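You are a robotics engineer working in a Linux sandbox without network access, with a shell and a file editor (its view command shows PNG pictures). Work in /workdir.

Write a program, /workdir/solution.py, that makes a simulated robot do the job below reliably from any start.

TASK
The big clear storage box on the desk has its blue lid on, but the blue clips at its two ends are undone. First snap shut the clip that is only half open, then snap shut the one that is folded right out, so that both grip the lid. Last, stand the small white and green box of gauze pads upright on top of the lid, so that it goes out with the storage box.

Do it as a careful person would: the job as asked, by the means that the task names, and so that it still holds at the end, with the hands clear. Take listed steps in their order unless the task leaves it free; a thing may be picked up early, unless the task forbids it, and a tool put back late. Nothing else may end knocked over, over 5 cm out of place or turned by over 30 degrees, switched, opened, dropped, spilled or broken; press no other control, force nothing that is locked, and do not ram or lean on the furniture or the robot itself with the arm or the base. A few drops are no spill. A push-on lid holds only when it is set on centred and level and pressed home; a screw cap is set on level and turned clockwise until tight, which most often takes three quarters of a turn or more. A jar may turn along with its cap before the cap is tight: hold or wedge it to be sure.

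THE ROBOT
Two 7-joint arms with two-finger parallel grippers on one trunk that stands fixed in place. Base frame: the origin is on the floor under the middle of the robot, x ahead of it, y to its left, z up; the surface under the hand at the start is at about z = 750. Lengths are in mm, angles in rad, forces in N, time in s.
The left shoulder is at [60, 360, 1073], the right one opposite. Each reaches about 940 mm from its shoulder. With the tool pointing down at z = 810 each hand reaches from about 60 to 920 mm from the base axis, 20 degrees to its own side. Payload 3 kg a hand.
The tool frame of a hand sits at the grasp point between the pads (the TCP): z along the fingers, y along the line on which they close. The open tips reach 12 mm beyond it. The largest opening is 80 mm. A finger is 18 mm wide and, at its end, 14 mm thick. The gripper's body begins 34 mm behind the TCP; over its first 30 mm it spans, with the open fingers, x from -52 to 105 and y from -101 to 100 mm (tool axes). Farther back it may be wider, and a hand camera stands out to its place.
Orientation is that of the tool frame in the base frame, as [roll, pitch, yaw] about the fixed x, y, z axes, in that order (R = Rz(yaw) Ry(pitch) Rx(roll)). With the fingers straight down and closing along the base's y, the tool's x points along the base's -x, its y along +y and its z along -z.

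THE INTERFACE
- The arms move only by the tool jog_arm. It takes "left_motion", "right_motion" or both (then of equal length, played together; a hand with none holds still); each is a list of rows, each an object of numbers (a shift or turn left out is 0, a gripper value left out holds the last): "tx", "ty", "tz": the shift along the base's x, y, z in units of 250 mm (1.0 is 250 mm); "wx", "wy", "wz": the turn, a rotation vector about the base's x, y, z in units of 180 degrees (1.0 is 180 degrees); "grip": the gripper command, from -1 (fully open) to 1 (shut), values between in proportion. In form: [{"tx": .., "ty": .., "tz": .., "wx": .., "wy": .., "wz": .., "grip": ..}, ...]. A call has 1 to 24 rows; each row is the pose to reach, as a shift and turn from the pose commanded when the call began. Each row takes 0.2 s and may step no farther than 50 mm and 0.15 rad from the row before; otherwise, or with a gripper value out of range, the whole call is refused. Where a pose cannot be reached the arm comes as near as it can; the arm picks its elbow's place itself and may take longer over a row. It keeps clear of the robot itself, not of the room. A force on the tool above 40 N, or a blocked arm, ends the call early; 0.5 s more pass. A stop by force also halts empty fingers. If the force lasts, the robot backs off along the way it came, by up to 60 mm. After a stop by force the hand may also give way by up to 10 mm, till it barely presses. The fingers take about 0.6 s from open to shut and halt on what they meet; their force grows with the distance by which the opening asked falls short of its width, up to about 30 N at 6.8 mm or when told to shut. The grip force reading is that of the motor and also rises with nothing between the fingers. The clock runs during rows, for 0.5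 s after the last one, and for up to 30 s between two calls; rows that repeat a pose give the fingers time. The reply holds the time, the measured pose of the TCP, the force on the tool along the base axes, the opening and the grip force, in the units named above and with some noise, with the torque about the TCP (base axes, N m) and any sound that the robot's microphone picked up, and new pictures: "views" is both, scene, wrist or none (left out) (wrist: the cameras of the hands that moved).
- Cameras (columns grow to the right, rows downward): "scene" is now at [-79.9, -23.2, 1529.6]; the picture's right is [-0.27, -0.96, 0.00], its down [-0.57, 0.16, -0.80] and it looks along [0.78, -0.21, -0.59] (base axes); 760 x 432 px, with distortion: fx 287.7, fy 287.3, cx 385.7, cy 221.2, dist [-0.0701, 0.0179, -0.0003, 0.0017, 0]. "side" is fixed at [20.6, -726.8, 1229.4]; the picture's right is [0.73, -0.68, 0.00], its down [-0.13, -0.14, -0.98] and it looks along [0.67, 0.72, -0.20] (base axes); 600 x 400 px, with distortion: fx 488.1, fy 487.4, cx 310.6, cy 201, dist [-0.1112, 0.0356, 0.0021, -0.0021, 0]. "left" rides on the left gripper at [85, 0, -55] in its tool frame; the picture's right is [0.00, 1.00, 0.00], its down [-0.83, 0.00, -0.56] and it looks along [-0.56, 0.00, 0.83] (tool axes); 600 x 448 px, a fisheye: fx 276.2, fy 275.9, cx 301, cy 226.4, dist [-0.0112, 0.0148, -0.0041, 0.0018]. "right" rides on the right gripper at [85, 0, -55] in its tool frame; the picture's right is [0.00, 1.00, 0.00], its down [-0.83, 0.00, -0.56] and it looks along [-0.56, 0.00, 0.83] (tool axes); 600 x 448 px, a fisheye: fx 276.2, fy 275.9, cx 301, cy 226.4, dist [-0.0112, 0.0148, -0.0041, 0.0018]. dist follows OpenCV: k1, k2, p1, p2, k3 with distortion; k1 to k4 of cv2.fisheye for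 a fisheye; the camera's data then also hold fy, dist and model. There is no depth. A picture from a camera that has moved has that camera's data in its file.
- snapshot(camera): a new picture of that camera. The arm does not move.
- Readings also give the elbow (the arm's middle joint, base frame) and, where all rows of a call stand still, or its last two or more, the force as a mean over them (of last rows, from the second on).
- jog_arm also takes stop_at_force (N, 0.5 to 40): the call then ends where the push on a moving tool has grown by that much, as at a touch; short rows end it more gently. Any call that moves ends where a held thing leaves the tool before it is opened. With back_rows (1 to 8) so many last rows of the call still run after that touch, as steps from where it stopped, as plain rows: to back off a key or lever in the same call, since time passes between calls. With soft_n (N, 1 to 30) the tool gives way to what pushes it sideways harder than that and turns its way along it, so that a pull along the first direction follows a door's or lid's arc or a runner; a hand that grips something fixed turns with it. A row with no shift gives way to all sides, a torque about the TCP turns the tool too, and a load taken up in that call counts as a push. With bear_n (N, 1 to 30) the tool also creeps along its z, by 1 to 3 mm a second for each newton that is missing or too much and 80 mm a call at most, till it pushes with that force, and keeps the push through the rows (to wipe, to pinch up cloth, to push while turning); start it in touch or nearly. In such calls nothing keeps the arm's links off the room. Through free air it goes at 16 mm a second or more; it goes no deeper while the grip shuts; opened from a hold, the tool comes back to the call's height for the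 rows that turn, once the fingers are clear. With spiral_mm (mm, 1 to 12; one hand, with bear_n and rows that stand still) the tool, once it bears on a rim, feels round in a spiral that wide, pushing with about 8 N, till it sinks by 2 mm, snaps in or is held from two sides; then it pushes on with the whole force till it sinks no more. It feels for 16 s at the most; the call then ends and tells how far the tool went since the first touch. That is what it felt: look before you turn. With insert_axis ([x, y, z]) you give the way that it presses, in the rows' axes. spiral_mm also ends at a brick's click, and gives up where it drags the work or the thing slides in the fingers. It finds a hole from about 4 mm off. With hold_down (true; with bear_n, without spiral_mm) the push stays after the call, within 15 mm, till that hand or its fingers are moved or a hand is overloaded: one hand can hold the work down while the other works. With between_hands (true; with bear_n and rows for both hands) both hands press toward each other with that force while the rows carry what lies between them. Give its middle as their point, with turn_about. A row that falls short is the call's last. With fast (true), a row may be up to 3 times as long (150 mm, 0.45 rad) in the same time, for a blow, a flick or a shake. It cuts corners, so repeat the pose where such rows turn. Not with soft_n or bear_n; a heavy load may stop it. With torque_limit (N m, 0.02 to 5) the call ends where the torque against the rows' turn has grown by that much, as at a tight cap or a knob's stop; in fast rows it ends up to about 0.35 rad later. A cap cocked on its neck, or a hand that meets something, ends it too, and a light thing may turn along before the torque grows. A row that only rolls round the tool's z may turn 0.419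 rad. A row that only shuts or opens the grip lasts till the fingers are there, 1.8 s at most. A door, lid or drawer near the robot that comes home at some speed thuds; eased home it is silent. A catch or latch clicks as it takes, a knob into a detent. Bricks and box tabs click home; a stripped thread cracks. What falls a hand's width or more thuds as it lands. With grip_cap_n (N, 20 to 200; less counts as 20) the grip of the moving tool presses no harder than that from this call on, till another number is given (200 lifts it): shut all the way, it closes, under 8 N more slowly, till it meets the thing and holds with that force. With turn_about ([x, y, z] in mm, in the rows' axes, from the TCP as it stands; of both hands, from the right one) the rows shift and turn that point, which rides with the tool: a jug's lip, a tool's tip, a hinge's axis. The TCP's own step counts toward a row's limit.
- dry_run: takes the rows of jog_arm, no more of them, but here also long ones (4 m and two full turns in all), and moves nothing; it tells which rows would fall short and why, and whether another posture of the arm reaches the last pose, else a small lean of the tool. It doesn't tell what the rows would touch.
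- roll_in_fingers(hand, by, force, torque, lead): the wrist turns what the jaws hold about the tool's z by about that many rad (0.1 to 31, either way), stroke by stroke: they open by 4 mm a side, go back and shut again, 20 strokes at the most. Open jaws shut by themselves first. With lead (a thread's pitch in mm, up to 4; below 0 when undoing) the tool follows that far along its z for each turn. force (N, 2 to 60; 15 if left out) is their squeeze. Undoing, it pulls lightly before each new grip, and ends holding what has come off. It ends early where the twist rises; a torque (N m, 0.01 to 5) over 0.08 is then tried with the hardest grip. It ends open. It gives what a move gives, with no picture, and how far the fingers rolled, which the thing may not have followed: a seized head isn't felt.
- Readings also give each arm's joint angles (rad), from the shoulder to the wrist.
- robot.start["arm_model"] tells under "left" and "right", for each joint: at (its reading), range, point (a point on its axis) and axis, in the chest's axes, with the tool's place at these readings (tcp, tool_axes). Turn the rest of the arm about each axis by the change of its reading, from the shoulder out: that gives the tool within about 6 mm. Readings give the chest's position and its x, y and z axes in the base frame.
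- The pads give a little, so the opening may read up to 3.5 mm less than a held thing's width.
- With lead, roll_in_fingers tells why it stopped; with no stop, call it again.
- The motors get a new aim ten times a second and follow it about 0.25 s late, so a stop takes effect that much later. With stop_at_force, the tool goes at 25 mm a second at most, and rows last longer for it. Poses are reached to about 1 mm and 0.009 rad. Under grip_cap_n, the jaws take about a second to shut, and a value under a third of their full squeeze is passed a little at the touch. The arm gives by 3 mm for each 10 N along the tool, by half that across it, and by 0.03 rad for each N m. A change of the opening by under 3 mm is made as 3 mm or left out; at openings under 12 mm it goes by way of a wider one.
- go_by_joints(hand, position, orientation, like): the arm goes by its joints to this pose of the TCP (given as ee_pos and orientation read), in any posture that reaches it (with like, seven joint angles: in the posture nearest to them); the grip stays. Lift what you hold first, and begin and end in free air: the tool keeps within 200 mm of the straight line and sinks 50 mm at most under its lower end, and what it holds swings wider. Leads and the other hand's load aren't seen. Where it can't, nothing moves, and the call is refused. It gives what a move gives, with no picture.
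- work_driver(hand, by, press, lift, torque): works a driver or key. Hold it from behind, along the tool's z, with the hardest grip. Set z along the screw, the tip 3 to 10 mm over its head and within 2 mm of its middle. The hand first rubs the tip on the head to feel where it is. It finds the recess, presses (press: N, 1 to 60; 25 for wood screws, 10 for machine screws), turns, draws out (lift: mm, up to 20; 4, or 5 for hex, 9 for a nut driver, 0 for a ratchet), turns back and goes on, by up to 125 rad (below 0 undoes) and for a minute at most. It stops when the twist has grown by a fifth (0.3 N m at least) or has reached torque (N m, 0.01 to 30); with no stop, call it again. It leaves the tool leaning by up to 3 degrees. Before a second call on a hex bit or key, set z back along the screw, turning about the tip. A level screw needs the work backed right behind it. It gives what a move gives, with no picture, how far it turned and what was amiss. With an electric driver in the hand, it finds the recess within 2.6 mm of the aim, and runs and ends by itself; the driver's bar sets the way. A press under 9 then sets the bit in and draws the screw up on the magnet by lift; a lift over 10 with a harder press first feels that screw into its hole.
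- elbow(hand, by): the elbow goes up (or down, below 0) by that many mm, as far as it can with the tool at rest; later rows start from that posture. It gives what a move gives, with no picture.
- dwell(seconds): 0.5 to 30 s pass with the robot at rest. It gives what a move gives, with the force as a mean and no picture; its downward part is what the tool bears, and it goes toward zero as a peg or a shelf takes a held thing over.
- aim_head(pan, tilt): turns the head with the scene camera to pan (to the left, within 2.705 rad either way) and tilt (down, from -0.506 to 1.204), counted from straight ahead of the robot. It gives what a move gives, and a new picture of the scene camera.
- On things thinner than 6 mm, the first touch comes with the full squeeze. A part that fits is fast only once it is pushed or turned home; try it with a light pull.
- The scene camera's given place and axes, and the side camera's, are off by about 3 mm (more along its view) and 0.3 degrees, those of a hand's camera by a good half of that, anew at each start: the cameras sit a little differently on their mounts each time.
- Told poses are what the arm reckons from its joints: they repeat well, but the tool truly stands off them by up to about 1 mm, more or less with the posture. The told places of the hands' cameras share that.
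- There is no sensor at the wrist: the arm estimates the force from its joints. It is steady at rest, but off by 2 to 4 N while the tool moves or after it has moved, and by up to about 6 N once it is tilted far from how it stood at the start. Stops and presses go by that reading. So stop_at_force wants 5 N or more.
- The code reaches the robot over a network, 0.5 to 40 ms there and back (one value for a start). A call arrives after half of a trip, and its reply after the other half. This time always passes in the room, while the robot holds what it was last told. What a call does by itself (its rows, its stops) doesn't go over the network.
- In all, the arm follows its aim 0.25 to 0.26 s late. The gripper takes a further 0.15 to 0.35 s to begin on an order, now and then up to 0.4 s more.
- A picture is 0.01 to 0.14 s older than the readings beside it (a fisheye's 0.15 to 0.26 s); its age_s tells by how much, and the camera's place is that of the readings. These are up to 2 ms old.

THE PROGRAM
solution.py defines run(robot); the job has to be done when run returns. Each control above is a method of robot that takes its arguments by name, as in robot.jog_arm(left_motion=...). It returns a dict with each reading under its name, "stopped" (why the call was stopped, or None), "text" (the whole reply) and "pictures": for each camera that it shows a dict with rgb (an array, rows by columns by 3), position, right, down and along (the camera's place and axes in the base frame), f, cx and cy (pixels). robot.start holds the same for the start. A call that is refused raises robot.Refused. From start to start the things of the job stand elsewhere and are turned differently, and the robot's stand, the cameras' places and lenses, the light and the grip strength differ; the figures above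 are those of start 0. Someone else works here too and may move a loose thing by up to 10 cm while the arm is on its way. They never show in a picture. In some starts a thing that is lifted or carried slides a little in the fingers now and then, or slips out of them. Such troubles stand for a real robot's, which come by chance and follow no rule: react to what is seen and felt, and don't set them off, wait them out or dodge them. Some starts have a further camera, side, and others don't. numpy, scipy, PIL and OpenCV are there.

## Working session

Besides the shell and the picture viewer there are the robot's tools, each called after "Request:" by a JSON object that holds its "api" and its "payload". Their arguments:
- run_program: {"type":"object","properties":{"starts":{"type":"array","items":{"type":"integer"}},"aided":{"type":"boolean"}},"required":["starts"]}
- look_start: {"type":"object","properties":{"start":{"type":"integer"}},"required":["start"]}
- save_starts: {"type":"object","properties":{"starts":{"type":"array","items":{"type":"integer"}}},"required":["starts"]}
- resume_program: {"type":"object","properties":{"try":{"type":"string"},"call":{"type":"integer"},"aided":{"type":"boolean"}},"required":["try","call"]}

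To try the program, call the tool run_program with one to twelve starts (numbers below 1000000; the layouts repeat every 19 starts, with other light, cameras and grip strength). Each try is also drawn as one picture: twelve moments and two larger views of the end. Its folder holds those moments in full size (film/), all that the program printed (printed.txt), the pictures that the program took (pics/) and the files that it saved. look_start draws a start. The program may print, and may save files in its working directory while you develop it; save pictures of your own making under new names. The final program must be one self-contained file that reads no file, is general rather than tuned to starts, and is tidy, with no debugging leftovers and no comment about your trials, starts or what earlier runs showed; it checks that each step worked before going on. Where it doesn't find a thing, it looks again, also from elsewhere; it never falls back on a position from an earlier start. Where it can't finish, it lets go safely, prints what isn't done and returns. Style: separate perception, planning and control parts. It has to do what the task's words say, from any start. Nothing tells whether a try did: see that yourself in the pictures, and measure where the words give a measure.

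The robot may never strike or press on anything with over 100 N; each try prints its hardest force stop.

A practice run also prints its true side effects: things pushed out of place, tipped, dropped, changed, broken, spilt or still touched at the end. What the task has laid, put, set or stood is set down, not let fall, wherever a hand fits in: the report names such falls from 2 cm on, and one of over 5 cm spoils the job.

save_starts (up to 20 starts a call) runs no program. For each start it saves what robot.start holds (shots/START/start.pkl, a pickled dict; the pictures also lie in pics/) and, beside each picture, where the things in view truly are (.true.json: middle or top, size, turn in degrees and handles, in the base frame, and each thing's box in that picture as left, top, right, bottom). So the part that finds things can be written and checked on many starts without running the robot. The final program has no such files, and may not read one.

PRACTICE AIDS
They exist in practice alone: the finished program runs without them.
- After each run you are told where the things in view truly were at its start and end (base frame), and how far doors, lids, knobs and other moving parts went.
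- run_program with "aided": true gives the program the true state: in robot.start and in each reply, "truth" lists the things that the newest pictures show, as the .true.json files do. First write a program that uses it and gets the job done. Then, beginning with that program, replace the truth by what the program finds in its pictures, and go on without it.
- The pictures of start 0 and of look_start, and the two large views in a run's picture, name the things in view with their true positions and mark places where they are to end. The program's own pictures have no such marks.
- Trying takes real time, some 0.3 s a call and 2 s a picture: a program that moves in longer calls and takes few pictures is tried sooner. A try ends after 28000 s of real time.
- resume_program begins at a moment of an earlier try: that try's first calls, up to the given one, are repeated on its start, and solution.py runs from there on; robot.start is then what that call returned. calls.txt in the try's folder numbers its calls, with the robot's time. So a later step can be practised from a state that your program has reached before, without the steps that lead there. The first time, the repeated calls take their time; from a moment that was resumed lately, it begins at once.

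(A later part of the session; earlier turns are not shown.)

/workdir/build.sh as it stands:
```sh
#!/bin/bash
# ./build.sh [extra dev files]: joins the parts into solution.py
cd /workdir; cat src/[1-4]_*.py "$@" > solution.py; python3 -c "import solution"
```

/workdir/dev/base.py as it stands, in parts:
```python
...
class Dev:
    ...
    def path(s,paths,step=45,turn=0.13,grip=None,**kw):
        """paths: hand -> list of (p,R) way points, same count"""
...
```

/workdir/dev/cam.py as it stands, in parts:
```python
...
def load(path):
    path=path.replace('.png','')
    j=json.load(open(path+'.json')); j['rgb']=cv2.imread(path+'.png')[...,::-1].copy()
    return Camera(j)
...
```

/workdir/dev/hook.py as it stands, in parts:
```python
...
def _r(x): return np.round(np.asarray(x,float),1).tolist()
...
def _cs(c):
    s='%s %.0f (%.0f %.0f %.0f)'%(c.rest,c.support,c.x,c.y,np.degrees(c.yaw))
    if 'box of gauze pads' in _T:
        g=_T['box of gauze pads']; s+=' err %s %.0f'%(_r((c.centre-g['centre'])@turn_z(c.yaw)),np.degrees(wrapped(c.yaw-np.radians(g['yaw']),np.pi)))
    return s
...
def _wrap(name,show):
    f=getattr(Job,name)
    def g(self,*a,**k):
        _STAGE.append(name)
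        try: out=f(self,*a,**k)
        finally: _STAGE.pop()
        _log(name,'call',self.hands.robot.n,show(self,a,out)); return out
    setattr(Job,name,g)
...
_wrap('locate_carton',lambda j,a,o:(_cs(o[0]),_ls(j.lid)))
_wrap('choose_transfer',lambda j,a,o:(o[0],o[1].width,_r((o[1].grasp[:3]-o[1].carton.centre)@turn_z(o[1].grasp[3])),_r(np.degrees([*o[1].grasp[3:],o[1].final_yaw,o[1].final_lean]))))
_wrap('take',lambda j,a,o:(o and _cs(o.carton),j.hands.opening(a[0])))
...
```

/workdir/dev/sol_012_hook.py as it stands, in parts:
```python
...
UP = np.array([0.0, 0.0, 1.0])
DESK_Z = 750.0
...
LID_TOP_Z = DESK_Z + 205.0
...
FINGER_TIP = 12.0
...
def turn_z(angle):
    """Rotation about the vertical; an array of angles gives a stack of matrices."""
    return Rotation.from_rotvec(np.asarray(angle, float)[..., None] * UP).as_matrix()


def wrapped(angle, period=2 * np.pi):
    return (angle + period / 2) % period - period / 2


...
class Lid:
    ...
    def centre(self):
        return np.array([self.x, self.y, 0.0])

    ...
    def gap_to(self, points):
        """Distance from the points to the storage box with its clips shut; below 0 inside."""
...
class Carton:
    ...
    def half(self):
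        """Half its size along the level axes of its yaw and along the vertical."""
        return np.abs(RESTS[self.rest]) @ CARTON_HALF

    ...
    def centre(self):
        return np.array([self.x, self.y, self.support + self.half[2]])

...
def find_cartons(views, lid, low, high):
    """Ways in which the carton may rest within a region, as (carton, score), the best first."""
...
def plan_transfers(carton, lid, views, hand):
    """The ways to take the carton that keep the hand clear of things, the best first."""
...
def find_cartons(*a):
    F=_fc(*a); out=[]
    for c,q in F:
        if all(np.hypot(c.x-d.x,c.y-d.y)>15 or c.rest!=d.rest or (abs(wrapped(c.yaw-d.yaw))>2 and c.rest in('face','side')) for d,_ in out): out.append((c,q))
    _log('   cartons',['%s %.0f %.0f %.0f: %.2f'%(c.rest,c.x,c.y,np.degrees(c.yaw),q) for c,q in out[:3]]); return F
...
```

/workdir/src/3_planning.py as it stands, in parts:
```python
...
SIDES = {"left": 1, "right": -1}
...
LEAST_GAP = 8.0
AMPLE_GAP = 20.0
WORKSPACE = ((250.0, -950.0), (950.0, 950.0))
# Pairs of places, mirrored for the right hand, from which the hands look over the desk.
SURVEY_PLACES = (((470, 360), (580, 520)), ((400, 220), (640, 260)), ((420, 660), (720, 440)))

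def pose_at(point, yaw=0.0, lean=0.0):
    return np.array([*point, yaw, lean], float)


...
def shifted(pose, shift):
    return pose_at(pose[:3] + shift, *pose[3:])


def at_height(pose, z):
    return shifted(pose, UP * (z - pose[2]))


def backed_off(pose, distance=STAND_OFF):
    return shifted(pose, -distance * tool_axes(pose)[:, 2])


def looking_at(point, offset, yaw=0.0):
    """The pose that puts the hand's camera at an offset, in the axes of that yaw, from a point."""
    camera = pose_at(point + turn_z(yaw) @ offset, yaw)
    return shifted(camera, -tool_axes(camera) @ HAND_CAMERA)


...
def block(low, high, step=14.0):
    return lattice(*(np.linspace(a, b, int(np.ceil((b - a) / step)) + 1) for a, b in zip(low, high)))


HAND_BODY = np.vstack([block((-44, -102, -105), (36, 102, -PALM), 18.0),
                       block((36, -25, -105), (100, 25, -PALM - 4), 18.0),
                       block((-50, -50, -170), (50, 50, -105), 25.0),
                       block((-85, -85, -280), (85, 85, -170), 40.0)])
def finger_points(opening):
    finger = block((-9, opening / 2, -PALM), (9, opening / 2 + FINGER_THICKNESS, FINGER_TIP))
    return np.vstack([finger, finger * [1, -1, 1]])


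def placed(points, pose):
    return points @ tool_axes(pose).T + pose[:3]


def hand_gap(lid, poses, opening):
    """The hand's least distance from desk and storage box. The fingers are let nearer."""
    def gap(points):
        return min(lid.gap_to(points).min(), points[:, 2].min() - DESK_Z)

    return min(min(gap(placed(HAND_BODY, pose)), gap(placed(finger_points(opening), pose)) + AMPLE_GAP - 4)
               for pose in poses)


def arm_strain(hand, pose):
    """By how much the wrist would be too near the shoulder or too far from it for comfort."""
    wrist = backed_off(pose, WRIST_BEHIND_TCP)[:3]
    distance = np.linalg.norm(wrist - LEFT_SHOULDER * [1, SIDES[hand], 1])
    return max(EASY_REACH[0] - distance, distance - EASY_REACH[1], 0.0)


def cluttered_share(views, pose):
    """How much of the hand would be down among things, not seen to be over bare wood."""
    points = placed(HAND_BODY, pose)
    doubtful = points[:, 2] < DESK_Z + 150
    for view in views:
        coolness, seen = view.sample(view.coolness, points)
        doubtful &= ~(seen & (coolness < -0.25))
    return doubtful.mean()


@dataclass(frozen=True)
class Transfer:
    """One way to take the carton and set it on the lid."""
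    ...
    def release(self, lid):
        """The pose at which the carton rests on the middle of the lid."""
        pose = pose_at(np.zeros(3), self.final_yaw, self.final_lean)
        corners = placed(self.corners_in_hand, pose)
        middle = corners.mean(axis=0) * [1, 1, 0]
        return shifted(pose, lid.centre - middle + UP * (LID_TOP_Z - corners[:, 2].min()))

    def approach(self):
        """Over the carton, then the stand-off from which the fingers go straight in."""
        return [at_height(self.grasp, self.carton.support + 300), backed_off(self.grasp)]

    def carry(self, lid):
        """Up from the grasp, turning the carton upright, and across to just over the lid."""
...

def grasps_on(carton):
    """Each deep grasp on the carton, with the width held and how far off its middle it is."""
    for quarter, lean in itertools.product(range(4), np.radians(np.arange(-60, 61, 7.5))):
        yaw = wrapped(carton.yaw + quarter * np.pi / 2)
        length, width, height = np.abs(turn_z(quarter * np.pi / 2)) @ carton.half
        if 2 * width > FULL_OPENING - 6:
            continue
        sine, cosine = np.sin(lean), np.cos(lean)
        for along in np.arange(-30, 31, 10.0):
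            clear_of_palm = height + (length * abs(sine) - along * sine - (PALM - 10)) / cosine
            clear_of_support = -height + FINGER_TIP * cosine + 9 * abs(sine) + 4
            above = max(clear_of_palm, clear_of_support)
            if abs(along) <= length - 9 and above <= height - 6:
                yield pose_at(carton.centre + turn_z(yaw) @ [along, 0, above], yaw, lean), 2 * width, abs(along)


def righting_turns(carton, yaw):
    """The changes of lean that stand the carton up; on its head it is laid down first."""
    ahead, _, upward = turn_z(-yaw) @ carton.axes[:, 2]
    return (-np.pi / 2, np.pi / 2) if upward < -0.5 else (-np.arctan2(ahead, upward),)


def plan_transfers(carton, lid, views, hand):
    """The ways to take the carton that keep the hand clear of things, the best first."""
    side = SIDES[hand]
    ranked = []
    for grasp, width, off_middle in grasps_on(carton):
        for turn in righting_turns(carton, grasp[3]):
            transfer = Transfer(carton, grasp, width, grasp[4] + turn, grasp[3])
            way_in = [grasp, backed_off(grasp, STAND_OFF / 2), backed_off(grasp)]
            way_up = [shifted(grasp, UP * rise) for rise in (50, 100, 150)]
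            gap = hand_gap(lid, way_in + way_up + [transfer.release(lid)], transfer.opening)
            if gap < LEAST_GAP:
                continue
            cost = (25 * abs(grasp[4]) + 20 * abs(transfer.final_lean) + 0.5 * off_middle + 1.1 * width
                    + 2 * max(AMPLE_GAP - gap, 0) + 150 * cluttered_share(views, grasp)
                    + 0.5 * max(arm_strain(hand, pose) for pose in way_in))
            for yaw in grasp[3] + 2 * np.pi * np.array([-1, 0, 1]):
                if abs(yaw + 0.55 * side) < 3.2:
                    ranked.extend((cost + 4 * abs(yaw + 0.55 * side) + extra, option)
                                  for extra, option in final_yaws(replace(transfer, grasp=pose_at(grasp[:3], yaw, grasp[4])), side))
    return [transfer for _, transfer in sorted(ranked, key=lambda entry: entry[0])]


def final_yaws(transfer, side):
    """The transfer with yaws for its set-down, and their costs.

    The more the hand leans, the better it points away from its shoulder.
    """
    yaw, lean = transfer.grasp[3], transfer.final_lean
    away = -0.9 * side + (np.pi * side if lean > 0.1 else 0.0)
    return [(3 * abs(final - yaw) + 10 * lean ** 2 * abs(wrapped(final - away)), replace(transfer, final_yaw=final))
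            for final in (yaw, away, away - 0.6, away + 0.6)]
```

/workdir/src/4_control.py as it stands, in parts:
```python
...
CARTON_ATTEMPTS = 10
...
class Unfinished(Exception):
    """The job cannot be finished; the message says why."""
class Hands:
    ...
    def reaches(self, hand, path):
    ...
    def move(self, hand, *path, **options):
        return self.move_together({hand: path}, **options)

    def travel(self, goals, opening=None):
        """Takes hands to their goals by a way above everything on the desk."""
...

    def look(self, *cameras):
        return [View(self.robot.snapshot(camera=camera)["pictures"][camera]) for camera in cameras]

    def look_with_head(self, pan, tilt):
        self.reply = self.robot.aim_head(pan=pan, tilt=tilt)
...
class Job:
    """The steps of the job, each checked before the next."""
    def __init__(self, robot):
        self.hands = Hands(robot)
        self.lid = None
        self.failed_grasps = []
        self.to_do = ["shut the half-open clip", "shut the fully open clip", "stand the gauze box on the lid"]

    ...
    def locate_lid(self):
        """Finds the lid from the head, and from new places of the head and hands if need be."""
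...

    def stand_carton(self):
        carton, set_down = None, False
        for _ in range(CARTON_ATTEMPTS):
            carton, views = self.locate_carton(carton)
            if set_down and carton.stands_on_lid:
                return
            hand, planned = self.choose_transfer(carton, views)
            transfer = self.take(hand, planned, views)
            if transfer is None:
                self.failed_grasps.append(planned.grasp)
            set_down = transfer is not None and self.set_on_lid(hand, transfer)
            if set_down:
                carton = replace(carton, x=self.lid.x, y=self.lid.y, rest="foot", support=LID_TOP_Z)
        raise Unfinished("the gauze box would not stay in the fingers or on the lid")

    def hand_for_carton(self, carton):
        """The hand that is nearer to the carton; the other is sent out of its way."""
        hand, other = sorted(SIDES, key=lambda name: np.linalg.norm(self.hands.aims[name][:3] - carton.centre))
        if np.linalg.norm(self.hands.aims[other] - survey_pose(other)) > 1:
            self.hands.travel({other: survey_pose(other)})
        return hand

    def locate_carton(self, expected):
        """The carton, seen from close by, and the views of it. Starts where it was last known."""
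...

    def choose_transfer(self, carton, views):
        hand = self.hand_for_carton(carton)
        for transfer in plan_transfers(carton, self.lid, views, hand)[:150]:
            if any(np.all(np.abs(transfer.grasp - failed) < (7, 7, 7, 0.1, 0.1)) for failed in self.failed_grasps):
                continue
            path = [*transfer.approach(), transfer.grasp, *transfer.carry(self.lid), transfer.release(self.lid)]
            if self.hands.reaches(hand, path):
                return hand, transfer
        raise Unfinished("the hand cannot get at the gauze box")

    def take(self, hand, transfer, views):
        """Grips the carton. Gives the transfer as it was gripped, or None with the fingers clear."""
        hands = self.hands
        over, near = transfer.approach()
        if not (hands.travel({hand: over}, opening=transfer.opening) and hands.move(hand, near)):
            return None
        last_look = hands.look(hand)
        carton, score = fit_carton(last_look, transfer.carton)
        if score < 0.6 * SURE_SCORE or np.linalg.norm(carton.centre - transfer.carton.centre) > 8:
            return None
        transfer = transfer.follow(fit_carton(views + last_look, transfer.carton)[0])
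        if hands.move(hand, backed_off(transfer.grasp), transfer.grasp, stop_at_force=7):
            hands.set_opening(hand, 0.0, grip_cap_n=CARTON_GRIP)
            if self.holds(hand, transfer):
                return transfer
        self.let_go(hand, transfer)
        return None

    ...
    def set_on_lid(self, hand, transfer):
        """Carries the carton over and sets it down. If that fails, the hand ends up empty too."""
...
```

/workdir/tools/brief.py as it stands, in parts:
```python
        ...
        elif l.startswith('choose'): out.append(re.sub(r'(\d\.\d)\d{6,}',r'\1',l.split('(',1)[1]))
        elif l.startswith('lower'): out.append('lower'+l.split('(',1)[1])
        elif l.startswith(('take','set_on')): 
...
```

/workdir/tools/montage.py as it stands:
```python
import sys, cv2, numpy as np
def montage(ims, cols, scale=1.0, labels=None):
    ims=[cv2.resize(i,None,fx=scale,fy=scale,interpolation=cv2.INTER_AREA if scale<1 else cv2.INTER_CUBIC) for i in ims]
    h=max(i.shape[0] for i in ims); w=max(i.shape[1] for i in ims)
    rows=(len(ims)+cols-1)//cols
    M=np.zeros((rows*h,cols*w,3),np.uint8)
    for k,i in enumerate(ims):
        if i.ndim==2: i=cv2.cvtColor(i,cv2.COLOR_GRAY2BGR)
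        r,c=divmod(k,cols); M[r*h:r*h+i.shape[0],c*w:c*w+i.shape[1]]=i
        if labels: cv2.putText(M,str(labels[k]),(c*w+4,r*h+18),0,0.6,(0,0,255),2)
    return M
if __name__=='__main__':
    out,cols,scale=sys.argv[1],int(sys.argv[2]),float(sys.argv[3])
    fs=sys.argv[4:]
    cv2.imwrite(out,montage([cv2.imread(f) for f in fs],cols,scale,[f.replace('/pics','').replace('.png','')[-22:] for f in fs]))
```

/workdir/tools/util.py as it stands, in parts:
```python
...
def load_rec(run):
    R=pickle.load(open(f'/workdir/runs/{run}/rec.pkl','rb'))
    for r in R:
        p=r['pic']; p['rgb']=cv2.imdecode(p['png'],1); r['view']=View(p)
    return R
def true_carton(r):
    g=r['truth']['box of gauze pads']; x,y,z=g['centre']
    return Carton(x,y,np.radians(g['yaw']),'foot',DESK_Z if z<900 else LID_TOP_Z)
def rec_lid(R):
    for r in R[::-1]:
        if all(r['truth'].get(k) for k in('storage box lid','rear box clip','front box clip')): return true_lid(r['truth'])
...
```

```bash
cd /workdir && python3 tools/brief.py 013 c | cut -c1-330
```

```text
== 013_start3
C fo1.47/si0.93 | C fo1.51/he0.65 | left, (26.0), [0, 0, 28.5], [-63.2, 0, -63.2, 0]) | 
  !!    call 52 t 68.4 left [526.4, 500.6, 915] [-0.9, -0.1, 0.2] 0.0 stopped in row 4 (left hand): the held thing left the tool; th []
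  !!    truth dropped at [526.4, 500.6, 915] [528, 501, 802] 0
 | C fo1.50/he0.65 | left, (26.0), [0, 0, 28.5], [-63.2, 0, -63.2, 0]) | 
  !!    truth change 65 set_on_lid  [621, 468, 763] -129.0 90
  !!    call 65 t 91.3 left [526.8, 498.4, 1042.4] [-0.1, 0.2, -1.2] 79.5  [heard: thud]
  !!    truth dropped at [526.8, 498.4, 1042.4] [621, 468, 763] 90
 | C fa1.49/fa1.15 | C fa1.68/fa1.20
== 013_start6
C fo1.45/fa0.76 | C fo1.53/he0.59 | left, (26.0), [-20, 0, 28.5], [-19.5, 0, -19.5, 0]) | 
  !!    call 53 t 67.2 left [549.7, 463.3, 933.2] [-0.7, 0.6, -1.3] 19.8 stopped in row 5 (left hand): the held thing left the tool; th []
 | C fo1.48/he0.67 | left, (26.0), [0, 0, 28.5], [-18.2, 0, -18.2, 0]) | 
  !!    truth change 66 set_on_lid  [504, 407, 763] -19.0 90
  !!    call 66 t 87.7 left [529.9, 460.6, 1065.9] [-0.6, 1.6, -1.1] 6.1 stopped in row 11 (left hand): the held thing left the tool; t [heard: thud]
  !!    truth dropped at [529.9, 460.6, 1065.9] [504, 407, 763] 90
 | C fa1.64/fa1.16 | C fa1.77/fa1.21
== 013_start10
C fo1.41/fo0.75 | C fo1.41/he0.74 | left, (26.0), [0, 0, 28.5], [62.5, 0, 62.5, 0]) | 
  !!    call 54 t 69.3 left [459.2, 296, 1065.9] [-1.2, -0.2, -0.9] 79.4  [heard: thud]
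  !!    truth dropped at [459.2, 296, 1065.9] [454, 314, 802] 0
 | C fo1.49/he0.97 | C fo1.44/fo0.83 | left, (26.0), [-10, 0, 28.5], [-117.5, 0, -117.5, 0]) | 
  !!    truth change 71 set_on_lid  [522, 272, 763] 64.0 90
  !!    call 71 t 100.8 left [474.5, 251.3, 1066.4] [-0.3, -0.2, -0.3] 79.6  [heard: thud]
  !!    truth dropped at [474.5, 251.3, 1066.4] [522, 272, 763] 90
 | C fa1.56/fa1.20 | C fa1.67/fa1.23
== 013_start11
C fo1.28/he0.88 | C fo1.34/he0.63 | left, (26.0), [0, 0, 28.5], [-95.7, 0, -95.7, 0]) | 
  !!    call 53 t 69.9 left [606.1, 301.7, 927.6] [-1.6, 0.6, -0.3] 15.8 stopped in row 5 (left hand): the held thing left the tool; th []
  !!    truth dropped at [606.1, 301.7, 927.6] [605, 307, 803] 0
 | C fo1.32/he0.61 | left, (26.0), [0, 0, 28.5], [-95.1, 0, -95.1, 0]) | 
  !!    call 66 t 94.3 left [606.3, 307.7, 927.1] [-2.6, 1.2, -0.1] 15.5 stopped in row 5 (left hand): the held thing left the tool; th []
  !!    truth dropped at [606.3, 307.7, 927.1] [609, 302, 803] 1
 | C fo1.34/he0.63 | left, (26.0), [0, 0, 28.5], [-93.8, 0, -93.8, 0]) | 
  !!    truth dropped at [610.4, 303.3, 948.9] [614, 307, 803] 0
 | C fo1.25/he0.56 | left, (26.0), [0, 0, 28.5], [-93.2, 0, -93.2, 0]) | 
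  !!    call 92 t 144.0 left [614.4, 307.5, 921] [-1.6, 0.6, -0.4] 10.4 stopped in row 4 (left hand): the held thing left the tool; th []
 | C fo1.30/he0.58 | left, (26.0), [0, 0, 28.5], [-92.5, 0, -92.5, 0]) | lowerTrue, dz -0.2, [[572, -73, 1008], 0]) | C fo1.44/he0.81
== 013_start13
C fo0.96/fa0.71 | C fo1.59/fo0.62 | left, (26.0), [0, 0, 33], [-50.1, -7.5, -50.1, -7.5]) | 
  !!    truth change 50 set_on_lid  [516, 269, 763] -51.0 90
  !!    truth dropped at [460.1, 230.7, 953.1] [516, 269, 763] 90
 | C fa1.63/fa1.23 | C fa1.78/fa1.28 | left, (72.0), [30, -0, 5.8], [38.6, 45, -51.6, -45]) | 
  !!    call 67 t 93.6 left [540.7, 290.2, 930.5] [-0.7, -0.6, -0.3] 80.0  [heard: thud]
  !!    truth dropped at [540.7, 290.2, 930.5] [517, 268, 763] 90
 | C fa1.76/fa1.28 | left, (72.0), [30, 0, 5.8], [38, 45, -51.6, -45]) | 
  !!    truth change 78 take  [516, 342, 763] -54.0 90
  !! take call 80 (None, 80.0)
 | C fa1.70/fa1.29 | C fa1.74/fa1.28 | left, (72.0), [30, -0, 6], [35.1, 37.5, -51.6, -52.5]) | 
  !!    call 95 t 140.5 left [541.3, 362.7, 1069.7] [-0.3, -0.9, 1.3] 80.0  [heard: thud]
  !!    truth dropped at [541.3, 362.7, 1069.7] [514, 341, 763] 90
 | C fa1.75/fa1.29 | left, (72.0), [30, -0, 6], [37.4, 37.5, -51.6, -52.5]) | 
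  !!    call 108 t 161.8 left [537.6, 361.9, 874.5] [-0.6, -0.4, 1.2] 30.7 stopped in row 5 (left hand): the held thing left the tool; th []
 | C fa1.69/fa1.27 | left, (72.0), [30, 0, 6], [38, 37.5, -51.6, -52.5]) | 
  !!    call 121 t 183.3 left [542.8, 367.8, 863.5] [0.1, -1, 0.7] 49.3 stopped in row 5 (left hand): the held thing left the tool; th []
 | C fa1.73/fa1.31 | left, (72.0), [30, -0, 6], [39.3, 37.5, -51.6, -52.5]) | 
  !!    truth change 134 set_on_lid  [531, 285, 1055] -65.0 76
 | lowerTrue, dz 2.9, [[628, -100, 1008], 0]) | C fo1.55/he0.77
== 013_start14
C fo1.39/he0.71 | C fo1.33/he0.60 | left, (26.0), [0, 0, 28.5], [-93.8, 0, -93.8, 0]) | 
  !!    truth change 50 set_on_lid  [667, 501, 763] -55.0 90
  !!    call 50 t 68.9 left [573.1, 378.7, 1065.1] [0.3, 0.2, 0.7] 80.0  [heard: thud]
  !!    truth dropped at [573.1, 378.7, 1065.1] [667, 501, 763] 90
 | C fa1.41/fa1.25 | C fa1.68/fa1.30 | left, (72.0), [-10, 0, 4.9], [-144.9, -15, 128.4, 75]) | 
  !! take call 65 (None, 80.0)
 | C fa1.63/fa1.29 | left, (72.0), [-20, 0, 4.9], [-144.9, -15, 128.4, 75]) | 
  !! take call 75 (None, 80.0)
 | C fa1.64/fa1.29 | left, (72.0), [0, 0, 4.9], [-144.9, -15, 128.4, 75]) | 
  !!    truth change 88 set_on_lid  [648, 420, 1035] -10.0 75
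  !!    truth change 89 set_on_lid  [632, 370, 763] 19.0 90
  !!    call 89 t 143.9 left [631.3, 346.6, 1041.3] [-1.1, 1.9, 2.6] 80.0  [heard: thud]
  !!    truth dropped at [631.3, 346.6, 1041.3] [632, 370, 763] 90
 | C fa1.52/fa1.10 | C fa1.67/fa1.26 | left, (72.0), [-10, -0, 4.9], [-70.5, -15, 128.4, 75]) | 
  !!    truth change 106 set_on_lid  [678, 376, 763] -57.0 90
  !!    call 106 t 174.2 left [609.6, 285, 1049.9] [-0.6, 0.9, 2.4] 80.0  [heard: thud, thud, thud]
  !!    truth dropped at [609.6, 285, 1049.9] [678, 376, 763] 90
 | C fa1.77/fa1.16
== 013_start15
C fo1.52/si0.68 | C fo1.46/he0.64 | left, (72.0), [0, 0, 27], [75.6, 60, 128.4, 60]) | 
  !!    call 53 t 69.0 left [539.4, 251.5, 1064.5] [-3.4, 3.8, 2.6] 79.9  [heard: thud]
  !!    truth dropped at [539.4, 251.5, 1064.5] [527, 292, 802] 0
 | C fo1.44/fa0.65
== 013_start17
C fo1.53/he0.74 | C fo1.52/he0.64 | left, (26.0), [0, 0, 28.5], [-36.7, 0, -36.7, 0]) | 
  !!    truth dropped at [535, 85.9, 1065.7] [536, 147, 993] 0
 | C si0.61/fo0.41 | C fo1.12/si0.96 | C fo0.98/fo0.77 | C fo0.87/fo0.61 | C fa0.69/si0.59 | C fa0.68/fa0.68 | 
  !!    call 83 t 132.9 right [694.2, -787, 1107.4] [0.8, -0.5, -1.3] 80.1  [right hand out of reach, approached as far as the arm can: row 14 (row 14: the arm is stretched; short by 19.0 mm and 0.0 rad)]
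 | C he0.72/fo0.72 | 
  !!    call 87 t 139.6 right [672.9, -822.1, 1099.6] [0.6, 0.2, -0.7] 80.1  [right hand out of reach, approached as far as the arm can: row 4 (row 4: the arm is stretched; short by 5.0 mm and 0.0 rad)]
 | C fo0.64/fo0.59 | 
  !!    call 91 t 145.4 right [699, -786.7, 1099.6] [0.3, -1, -0.4] 80.1  [right hand out of reach, approached as far as the arm can: row 5 (row 5: the arm is stretched; short by 41.0 mm and 0.0 rad)]
  !!    call 93 t 146.4 right [700.7, -785.3, 1100.1] [0.7, -1.3, -1.1] 80.1  [right hand out of reach, approached as far as the arm can: row 2 (row 2: the arm is stretched; short by 31.0 mm and 0.0 rad)]
 | C fo0.98/fo0.94 | 
  !!    call 95 t 149.0 right [699.5, -786.6, 1100.2] [0.4, 0.1, -1.4] 80.1  [right hand out of reach, approached as far as the arm can: row 2 (row 2: the arm is stretched; short by 38.0 mm and 0.0 rad)]
 | C fo0.78/fo0.65 | C si0.80/si0.69 | 
  !!    call 106 t 169.0 left [789.9, 560.8, 1132.7] [0.2, 0.1, 0.4] 80.1  [left hand out of reach, approached as far as the arm can: row 5 (row 5: the arm is stretched; short by 23.0 mm and 0.0 rad)]
  !!    call 108 t 170.1 left [789.3, 562.3, 1131.1] [0.9, -1.2, 0.2] 80.1  [left hand out of reach, approached as far as the arm can: row 2 (row 2: the arm is stretched; short by 40.0 mm and 0.0 rad)]
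 | C si0.65/si0.62 | 
  !!    call 110 t 173.5 left [790.3, 563.6, 1130.6] [1.2, -0.4, -1] 80.1  [left hand out of reach, approached as far as the arm can: row 2 (row 2: the arm is stretched; short by 35.0 mm and 0.0 rad)]
  !!    call 112 t 174.4 left [795.4, 556.6, 1122.2] [0.4, -0.3, 0.3] 80.1  [left hand out of reach, approached as far as the arm can: row 2 (row 2: the arm is stretched; short by 12.0 mm and 0.0 rad)]
 | C si0.66/si0.65
```

```bash
cd /workdir && sed -n '/choose_transfer call 5[0-9]/,/take call 8/p' runs/013_start14/log.txt | grep -v "cartons\|look_cl" | cut -c1-200; grep -h -o '"name": "storage box",[^}]*' shots/*/pics/*.true.json | head -2; python3 - <<'E'
import json,glob
for f in sorted(glob.glob('shots/*/pics/*.true.json')):
    T=[t for t in json.load(open(f))['things'] if t['name']=='storage box']
    if T: print(T[0]); break
E
cat > /tmp/a.py <<'E'
import sys; sys.path.insert(0,'/workdir/tools')
from util import *
for run in ('013_start3','013_start6','013_start10','013_start14','013_start15'):
    R=load_rec(run); L=rec_lid(R)
    V=[r for r in R if r['stage']=='look_closely'][-2:]; c0=true_carton(V[0]); V=[r['view'] for r in V]
    c,q=find_cartons(V,L,c0.centre[:2]-100,c0.centre[:2]+100)[0]
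    P=plan_transfers(c,L,V,'left'); print(run,c.rest,'gap %.0f'%L.gap_to(c.centre),len(P),[(p.width.round(),np.degrees([*p.grasp[3:],p.final_yaw]).round().tolist()) for p in P[:4]])
E
python3 /tmp/a.py
```

```text
"name": "storage box", "centre": [572.0, -70.0, 837.0], "size": [343.0, 542.0, 175.0], "yaw": -172.0, "tilt": 0, "foot_top_z": [750.0, 925.0]
"name": "storage box", "centre": [572.0, -70.0, 837.0], "size": [343.0, 542.0, 175.0], "yaw": -172.0, "tilt": 0, "foot_top_z": [750.0, 925.0]
{'name': 'storage box', 'centre': [572.0, -70.0, 837.0], 'size': [343.0, 542.0, 175.0], 'yaw': -172.0, 'tilt': 0, 'foot_top_z': [750.0, 925.0]}
013_start3 face gap 129 0 []
013_start6 face gap 82 0 []
013_start10 face gap 56 0 []
013_start14 face gap 86 0 []
013_start15 foot gap 22 0 []
```

View /workdir/runs/013_start10/film.png

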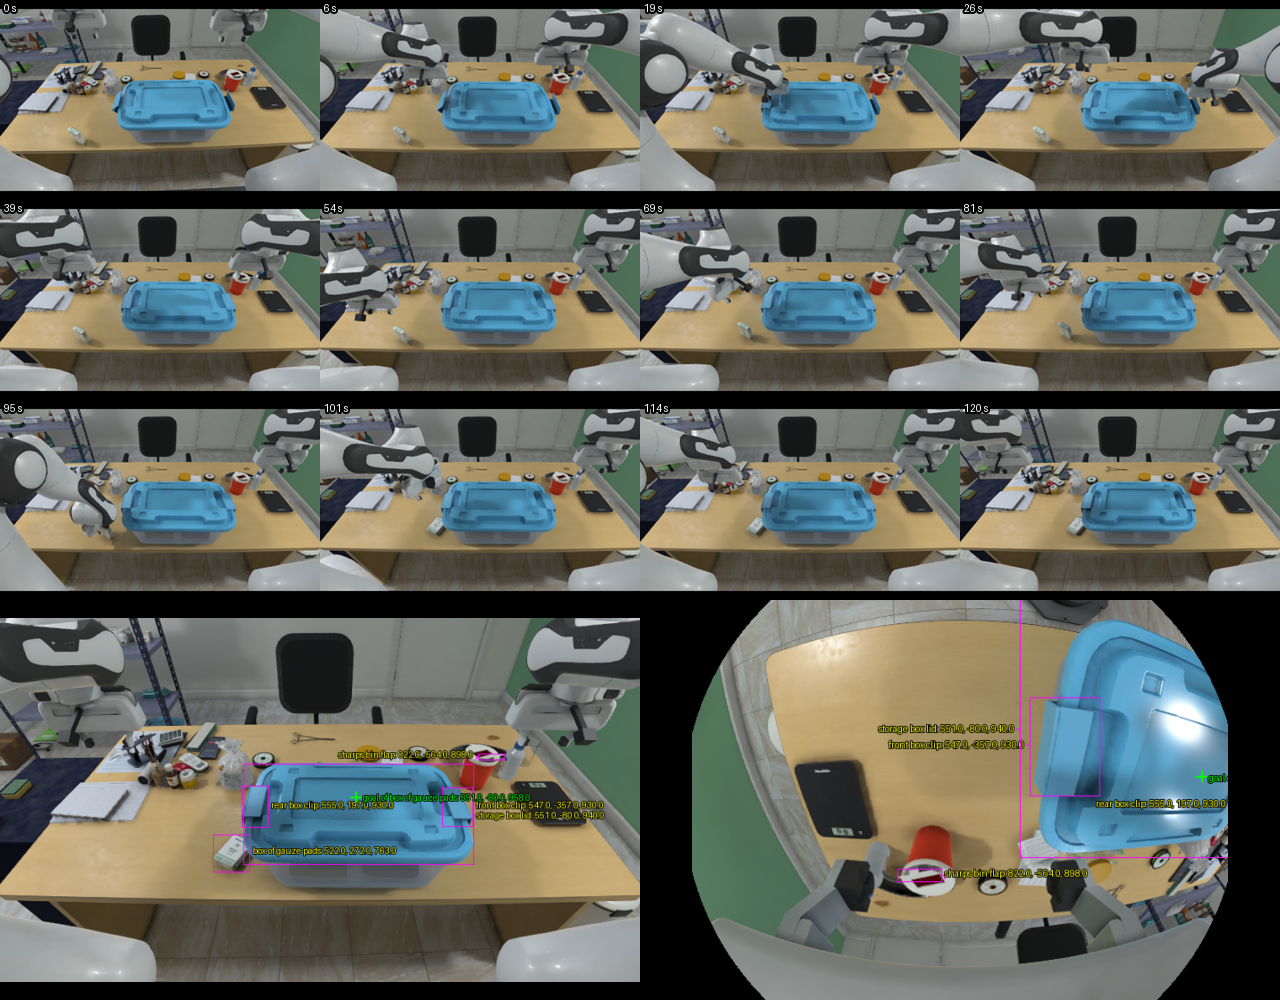

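```bash
cd /workdir && grep -n -A14 "choose_transfer" runs/013_start14/log.txt | sed -n '12,42p' | grep -v "cartons\|look_cl" | cut -c1-190; tail -12 runs/013_start10/calls.txt; tail -12 runs/013_start15/calls.txt | head -8
```

```text
27-locate_carton call 60 ('face 750 (667 500 125) err [-1.1, 0.7, 0.0] 0', ('lid err', [-0.9, 0.4, -0.4], 'clips', -0.0, 0.0))
28:choose_transfer call 61 ('left', np.float64(72.00000000000003), [-10.0, 0.0, 4.9], [-144.9, -15.0, 128.4, 75.0])
29-   refit 1 face 750 (672 507 126) err [1.7, -7.4, 0.0] 1 1.68
30-take call 65 (None, 80.0)
33-locate_carton call 70 ('face 750 (666 501 125) err [0.3, 0.6, 0.0] 0', ('lid err', [-0.9, 0.4, -0.4], 'clips', -0.0, 0.0))
34:choose_transfer call 71 ('left', np.float64(72.00000000000003), [-20.0, 0.0, 4.9], [-144.9, -15.0, 128.4, 75.0])
35-   refit 1 face 750 (673 506 126) err [1.0, -7.9, 0.0] 1 1.68
36-take call 75 (None, 80.0)
39-locate_carton call 80 ('face 750 (667 501 125) err [-0.1, 0.5, 0.0] 0', ('lid err', [-0.9, 0.4, -0.4], 'clips', -0.0, 0.0))
40:choose_transfer call 81 ('left', np.float64(72.00000000000003), [0.0, 0.0, 4.9], [-144.9, -15.0, 128.4, 75.0])
41-   refit 1 face 750 (673 506 126) err [0.5, -7.3, 0.0] 1 1.65
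42-   refit 3 face 750 (666 501 125) err [0.2, 0.9, 0.0] 0 1.24
43-take call 87 ('face 750 (666 501 125) err [0.2, 0.9, 0.0] 0', 70.6)
44-   truth change 88 set_on_lid box of gauze pads [648.0, 420.0, 1035.0] -10.0 75
45-   truth change 89 set_on_lid box of gauze pads [632.0, 370.0, 763.0] 19.0 90
46-   call 89 t 143.9 left [631.3, 346.6, 1041.3] [-1.1, 1.9, 2.6] 80.0  ['heard: thud']
47-   truth dropped at [631.3, 346.6, 1041.3] [632.0, 370.0, 763.0] 90
48-set_on_lid call 91 False
53-locate_carton call 99 ('face 750 (632 369 199) err [0.2, 1.2, 0.0] 0', ('lid err', [-0.9, 0.4, -0.4], 'clips', -0.0, 0.0))
54:choose_transfer call 100 ('left', np.float64(72.00000000000003), [-10.0, -0.0, 4.9], [-70.5, -15.0, 128.4, 75.0])
55-   refit 1 face 750 (631 373 199) err [0.1, -3.6, 0.0] 0 1.52
56-   refit 3 face 750 (632 369 199) err [0.7, 1.0, 0.0] 0 1.37
71 100.8 s jog_arm
72 101.7 s jog_arm
73 103.2 s jog_arm
74 108.1 s jog_arm
75 108.1 s snapshot
76 110.3 s jog_arm
77 110.3 s snapshot
78 113.9 s jog_arm
79 113.9 s snapshot
80 116.1 s jog_arm
81 116.1 s snapshot
82 120.3 s jog_arm
49 59.7 s jog_arm
50 59.7 s snapshot
51 64.1 s jog_arm
52 65.8 s jog_arm
53 69.0 s jog_arm
54 69.9 s jog_arm
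55 71.4 s jog_arm
56 75.7 s jog_arm
```

```bash
cd /workdir && python3 - <<'E'
p='src/3_planning.py'; s=open(p).read()
s=s.replace('''def hand_gap(lid, poses, opening):
    """The hand's least distance from desk and storage box. The fingers are let nearer."""
    def gap(points):
        return min(lid.gap_to(points).min(), points[:, 2].min() - DESK_Z)

    return min(min(gap(placed(HAND_BODY, pose)), gap(placed(finger_points(opening), pose)) + AMPLE_GAP - 4)
               for pose in poses)
''','''def body_gap(lid, pose):
    """The least distance of the hand's body and wrist from the desk and the storage box."""
    points = placed(HAND_BODY, pose)
    return min(lid.gap_to(points).min(), points[:, 2].min() - DESK_Z)
''')
s=s.replace('''def cluttered_share(views, pose):
    """How much of the hand would be down among things, not seen to be over bare wood."""
    points = placed(HAND_BODY, pose)
    doubtful''','''def cluttered_share(views, points):
    """How many of the points are down among the things on the desk and not seen against bare wood."""
    doubtful''')
i=s.index('def plan_transfers'); j=s.index('def final_yaws')
s=s[:i]+'''def posture_cost(lid, views, hand, poses):
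    """What speaks against these poses of the hand: lean, little room, clutter, strain of the arm."""
    gap = min(body_gap(lid, pose) for pose in poses)
    if gap < LEAST_GAP:
        return np.inf
    return (25 * abs(poses[0][4]) + 2 * max(AMPLE_GAP - gap, 0) + 4 * abs(poses[0][3] - easy_yaw(hand))
            + 150 * max(cluttered_share(views, placed(HAND_BODY, pose)) for pose in poses)
            + 0.5 * max(arm_strain(hand, pose) for pose in poses))


def best_first(costed):
    return [plan for cost, plan in sorted(costed, key=lambda entry: entry[0]) if cost < np.inf]


def plan_transfers(carton, lid, views, hand):
    """The ways to take the carton that keep it and the hand clear of things, the best first."""
    costed = []
    for grasp, width, off_middle in grasps_on(carton, hand):
        cost = posture_cost(lid, views, hand, [grasp, backed_off(grasp)]) + 0.5 * off_middle + 1.1 * width
        for turn in righting_turns(carton, grasp[3]):
            transfer = Transfer(carton, grasp, width, grasp[4] + turn, grasp[3])
            rising = np.vstack([carton.corners, placed(finger_points(transfer.opening), grasp)]) + 5 * UP
            if lid.gap_to(rising).min() > 4 and body_gap(lid, transfer.release(lid)) > LEAST_GAP:
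                costed += [(cost + 20 * abs(transfer.final_lean) + extra, option)
                           for extra, option in final_yaws(transfer, SIDES[hand])]
    return best_first(costed)


'''+s[j:]
s=s.replace('''def grasps_on(carton):''','''def grasps_on(carton, hand):''')
s=s.replace("yaw = wrapped(carton.yaw + quarter * np.pi / 2)","yaw = within_wrist_range(hand, carton.yaw + quarter * np.pi / 2)")
s=s.replace('''def looking_at(''','''def easy_yaw(hand):
    """The middle of the range through which the wrist can turn the hand."""
    return -0.55 * SIDES[hand]


def within_wrist_range(hand, yaw):
    return easy_yaw(hand) + wrapped(yaw - easy_yaw(hand))


def looking_at(''')
s=s.rstrip('\n')+'''


def plan_drags(carton, lid, views, hand):
    """Ways to slide the carton to where the hand has room, as (touch, end) poses, the best first.

    The shut fingers press lightly on its top, with the hand leaning away from the storage box.
    """
    top = carton.centre + UP * carton.half[2]
    gap = lid.gap_to(top)
    headings = np.radians(np.arange(0, 360, 15.0))

    slides = []
    for heading, distance in itertools.product(headings, range(40, 281, 30)):
        shift = turn_z(heading) @ [distance, 0.0, 0.0]
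        if lid.gap_to(top + np.outer(np.linspace(0, 1, 8), shift)).min() > gap - 3:
            landing = top + shift + block((-80, -80, 0), (80, 80, 0))
            room = min(lid.gap_to(top + shift), ROOM_TO_GRASP)
            slides.append((0.3 * distance - room + 600 * cluttered_share(views, landing), shift))
    shift = best_first(slides)[0]

    costed = []
    for heading, lean in itertools.product(headings, np.radians(np.arange(-30, 61, 7.5))):
        pose = pose_at(top, within_wrist_range(hand, heading), lean)
        lowest = placed(np.array([-9 * np.sign(lean), 0.0, FINGER_TIP]), pose)
        touch = shifted(pose, top - lowest - DRAG_SQUEEZE * UP)
        end = shifted(touch, shift)
        costed.append((posture_cost(lid, views, hand, [touch, backed_off(touch), end]), (touch, end)))
    return best_first(costed)


'''
s=s.replace("AMPLE_GAP = 20.0\n","AMPLE_GAP = 20.0\nROOM_TO_GRASP = 180.0\nDRAG_SQUEEZE = 2.5\n")
s=s.replace('''        """Over the carton, then the stand-off from which the fingers go straight in."""
        return [at_height(self.grasp, self.carton.support + 300), backed_off(self.grasp)]
''','''        return approach(self.grasp, self.carton.support)
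''')
s=s.replace('''@dataclass(frozen=True)
class Transfer:''','''def approach(pose, support):
    """High over a pose, then the stand-off from which the fingers go straight in."""
    return [at_height(pose, support + 300), backed_off(pose)]


@dataclass(frozen=True)
class Transfer:''')
open(p,'w').write(s)

p='src/4_control.py'; s=open(p).read()
s=s.replace('''    def look(self, *cameras):
''','''    def look(self, *cameras):
        """Pictures are older than their readings, so the hands come to rest first."""
        self.reply = self.robot.dwell(seconds=0.5)
''')
i=s.index('    def stand_carton'); j=s.index('    def hand_for_carton')
s=s[:i]+'''    def stand_carton(self):
        carton, set_down = None, False
        for _ in range(CARTON_ATTEMPTS):
            carton, views = self.locate_carton(carton)
            if set_down and carton.stands_on_lid:
                return
            hand = self.hand_for_carton(carton)
            transfer = self.choose_transfer(hand, carton, views)
            if transfer is None:
                carton, set_down = self.drag_clear(hand, carton, views), False
                continue
            held = self.take(hand, transfer, views)
            if held is None:
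                self.failed_poses.append(transfer.grasp)
            set_down = held is not None and self.set_on_lid(hand, held)
            if set_down:
                carton = replace(carton, x=self.lid.x, y=self.lid.y, rest="foot", support=LID_TOP_Z)
        raise Unfinished("the gauze box would not stay in the fingers or on the lid")

'''+s[j:]
i=s.index('    def choose_transfer'); j=s.index('    def take(')
s=s[:i]+'''    def workable(self, hand, pose, path):
        """Whether the path is in reach, and its pose at the carton has not failed before."""
        tried = any(np.all(np.abs(pose - failed) < (7, 7, 7, 0.1, 0.1)) for failed in self.failed_poses)
        return not tried and self.hands.reaches(hand, path)

    def choose_transfer(self, hand, carton, views):
        for transfer in plan_transfers(carton, self.lid, views, hand)[:150]:
            path = [*transfer.approach(), transfer.grasp, *transfer.carry(self.lid), transfer.release(self.lid)]
            if self.workable(hand, transfer.grasp, path):
                return transfer
        return None

    def drag_clear(self, hand, carton, views):
        """Slides the carton out to where it can be taken; gives it as it should then rest."""
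        for touch, end in plan_drags(carton, self.lid, views, hand)[:60]:
            over, near = approach(touch, carton.support)
            if not self.workable(hand, touch, [over, near, touch, end]):
                continue
            self.failed_poses.append(touch)
            if self.hands.travel({hand: over}, opening=0.0) and self.hands.move(hand, near):
                self.hands.move(hand, shifted(touch, 6 * UP), touch, end, stop_at_force=14)
                x, y, _ = carton.centre + self.hands.aims[hand][:3] - touch[:3]
                self.hands.move(hand, backed_off(self.hands.aims[hand]), stride=20.0)
                carton = replace(carton, x=x, y=y)
            return carton
        raise Unfinished("the hand cannot get at the gauze box")

'''+s[j:]
s=s.replace("failed_grasps","failed_poses")
open(p,'w').write(s)
p='dev/hook.py'; s=open(p).read()
s=s.replace("_wrap('choose_transfer',lambda j,a,o:(o[0],o[1].width,_r((o[1].grasp[:3]-o[1].carton.centre)@turn_z(o[1].grasp[3])),_r(np.degrees([*o[1].grasp[3:],o[1].final_yaw,o[1].final_lean]))))",
"_wrap('choose_transfer',lambda j,a,o:(a[0],o and (round(o.width),_r((o.grasp[:3]-o.carton.centre)@turn_z(o.grasp[3])),_r(np.degrees([*o.grasp[3:],o.final_yaw,o.final_lean]).round()))))\n_wrap('drag_clear',lambda j,a,o:(_cs(a[1]),'->',_cs(o),_r(np.degrees(j.hands.aims[a[0]][3:])),_T['box of gauze pads']['centre']))")
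open(p,'w').write(s)
p='tools/brief.py'; s=open(p).read()
s=s.replace("        elif l.startswith('lower')","        elif l.startswith('drag'): out.append('\\n  !! '+l+'\\n')\n        elif l.startswith('lower')")
open(p,'w').write(s)
E
cat > /tmp/a.py <<'E'
import sys; sys.path.insert(0,'/workdir/tools')
from util import *
for run in ('013_start3','013_start6','013_start10','013_start14','013_start15'):
    R=load_rec(run); L=rec_lid(R)
    V=[r for r in R if r['stage']=='look_closely'][-2:]; c0=true_carton(V[0]); V=[r['view'] for r in V]
    c,q=find_cartons(V,L,c0.centre[:2]-100,c0.centre[:2]+100)[0]
    t=time.time()
    P=plan_transfers(c,L,V,'left'); D=plan_drags(c,L,V,'left'); print(run,c.rest,'gap %.0f'%L.gap_to(c.centre),len(P),len(D),[np.degrees(a[3:]).round().tolist() for a,b in D[:4]],(D[0][1]-D[0][0])[:2].round(),'%.1f'%(time.time()-t))
E
python3 /tmp/a.py; python3 tools/t_plan.py | sed -n '7p;12p;14p;16p'
cat > dev/only_carton.py <<'E'

# ---- dev: only the carton step, for resumed tries
def _co(self):
    self.locate_lid(); self.stand_carton()
Job.carry_out=_co
E
./build.sh dev/hook.py dev/only_carton.py
```

```text
013_start3 face gap 129 0 202 [[-15.0, 0.0], [-0.0, 0.0], [15.0, 0.0], [-75.0, 0.0]] [  0. 130.] 0.7
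013_start6 face gap 82 0 55 [[-60.0, -15.0], [-75.0, -15.0], [-90.0, -15.0], [-60.0, -22.0]] [ 80. 139.] 0.4
013_start10 face gap 56 0 20 [[-90.0, -22.0], [-90.0, -15.0], [-90.0, -30.0], [-75.0, -30.0]] [  0. 130.] 0.3
013_start14 face gap 86 0 65 [[-105.0, -7.0], [-120.0, -15.0], [-105.0, -15.0], [-90.0, -15.0]] [ 34. 126.] 0.4
013_start15 foot gap 22 0 4 [[105.0, 60.0], [120.0, 60.0], [90.0, 60.0], [135.0, 60.0]] [  0. 160.] 0.4
6  | 296 w26 [-20  28] y-20 l0>y-20 l0 | none | none 0.1s
11  | 156 w26 [ 0 28] y-95 l0>y-95 l0 | none | 72 w26 [ 0 25] y-95 l-15>y128 l75 0.1s
13  | 120 w26 [-20  28] y-50 l0>y-50 l0 | none | none 0.1s
15  | 48 w26 [20 35] y-195 l38>y-195 l38 | none | 32 w26 [30 21] y-195 l30>y-52 l-60 0.1s
```

Request:
{"api": "resume_program", "payload": {"try": "013_start10", "call": 82, "aided": true}}

```text
start 10: the program ran to its end; ended at 231 s after 57 calls; force stops 1, the hardest at 40 N; side effects: gauze box was dropped, not set down; picture: runs/014_start10/film.png
truly, at the start (base frame, mm): rear box clip middle [555.0, 217.0, 927.0], turned to 42.0 degrees (shut 0.0, open 80.0); front box clip middle [547.0, -388.0, 913.0], turned to 80.0 degrees (shut 0.0, open 80.0); box of gauze pads middle [425.0, 438.0, 802.0], turned 63.0 degrees; storage box lid middle [551.0, -80.0, 940.0], turned 179.0 degrees
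truly, at the end (base frame, mm): rear box clip middle [555.0, 197.0, 930.0], turned to -0.0 degrees (shut 0.0, open 80.0); front box clip middle [547.0, -357.0, 930.0], turned to -0.0 degrees (shut 0.0, open 80.0); box of gauze pads middle [549.0, -81.0, 1008.0], turned 38.0 degrees; storage box lid middle [551.0, -80.0, 940.0], turned 179.0 degrees; sharps bin flap middle [822.0, -564.0, 898.0], turned to 150.0 degrees (shut 0.0, open 150.0)
truly, parts that move: rear box clip turns from 0 (shut) to 80 (open) degrees: 42 at the start, -0 to 42 on the way, -0 at the end; front box clip turns from 0 (shut) to 80 (open) degrees: 80 at the start, -0 to 80 on the way, -0 at the end; sharps bin flap turns from 0 (shut) to 150 (open) degrees: 150 at the start, 150 to 150 on the way, 150 at the end
Done: both clips are shut and the gauze box stands on the lid.
```

Request:
{"api": "resume_program", "payload": {"try": "013_start15", "call": 60, "aided": true}}

```text
start 15: the program ran to its end; ended at 187 s after 54 calls; force stops 1, the hardest at 40 N; side effects: none; picture: runs/015_start15/film.png
truly, at the start (base frame, mm): rear box clip middle [672.0, 281.0, 927.0], turned to 42.0 degrees (shut 0.0, open 80.0); front box clip middle [630.0, -322.0, 913.0], turned to 80.0 degrees (shut 0.0, open 80.0); box of gauze pads middle [513.0, 319.0, 802.0], turned 165.0 degrees; storage box lid middle [651.0, -15.0, 940.0], turned 176.0 degrees; folded hand towel middle [658.0, 85.0, 782.0], turned 176.0 degrees
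truly, at the end (base frame, mm): rear box clip middle [670.0, 262.0, 930.0], turned to -0.0 degrees (shut 0.0, open 80.0); front box clip middle [632.0, -292.0, 930.0], turned to -0.0 degrees (shut 0.0, open 80.0); box of gauze pads middle [649.0, -14.0, 1008.0], turned 38.0 degrees; storage box lid middle [651.0, -15.0, 940.0], turned 176.0 degrees; sharps bin flap middle [872.0, -514.0, 898.0], turned to 150.0 degrees (shut 0.0, open 150.0)
truly, parts that move: rear box clip turns from 0 (shut) to 80 (open) degrees: 42 at the start, 0 to 42 on the way, -0 at the end; front box clip turns from 0 (shut) to 80 (open) degrees: 80 at the start, -0 to 80 on the way, -0 at the end; sharps bin flap turns from 0 (shut) to 150 (open) degrees: 150 at the start, 150 to 150 on the way, 150 at the end
Done: both clips are shut and the gauze box stands on the lid.
```

```bash
cd /workdir && for r in 014 015; do python3 tools/brief.py $r c | cut -c1-330; done
```

```text
== 014_start10
C fa1.54/fa1.14 | C fa1.70/fa1.24 | left, None) | 
  !!    call 20 t 154.9 left [521.6, 265.7, 790.7] [-1.3, -1.4, 1.6] 0.0 stopped in row 4 (left hand): the force on the tool passed its []
  !! drag_clear call 21 (face 750 (521 270 63) err [-2.3, -0.5, 0] -1, ->, face 750 (522 269 63) err [-2.5, -0.8, 0] -1, [-90, -22.5], [522, 272, 763])
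 | C fa1.69/fa1.24 | left, None) | 
  !!    truth change 31 drag_clear  [522, 400, 763] 63.0 90
  !! drag_clear call 32 (face 750 (521 270 64) err [-118.3, -57.3, 0] 1, ->, face 750 (521 400 64) err [-1.7, 0.1, 0] 1, [-90, -15], [522, 401, 763])
 | C fa1.72/fa1.23 | left, (72, [30, -0, 5.9], [-27, 30, -52, -60])) | 
  !!    truth change 46 set_on_lid  [523, 328, 1056] 59.0 76
 | lowerTrue, dz 1.1, [[548, -82, 1008], 0]) | C fo1.41/he0.83
== 015_start15
C fo1.46/si0.68 | C fo1.52/he0.62 | left, None) | 
  !!    truth change 20 drag_clear  [537, 360, 763] 171.0 90
  !! drag_clear call 21 (foot 750 (525 291 169) err [-1.8, 70.4, 39.5] -2, ->, foot 750 (525 451 169) err [29.2, -86.5, 39.5] -2, [105, 60], [537, 360, 763])
 | C fa1.65/fa1.22 | C fa1.72/fa1.28 | left, (72, [0, 0, 4.9], [-99, -15, 128, 75])) | 
  !!    truth change 42 set_on_lid  [573, 227, 1037] -107.0 58
 | lowerTrue, dz 0.2, [[649, -14, 1008], 0]) | C fo1.47/he0.81
```

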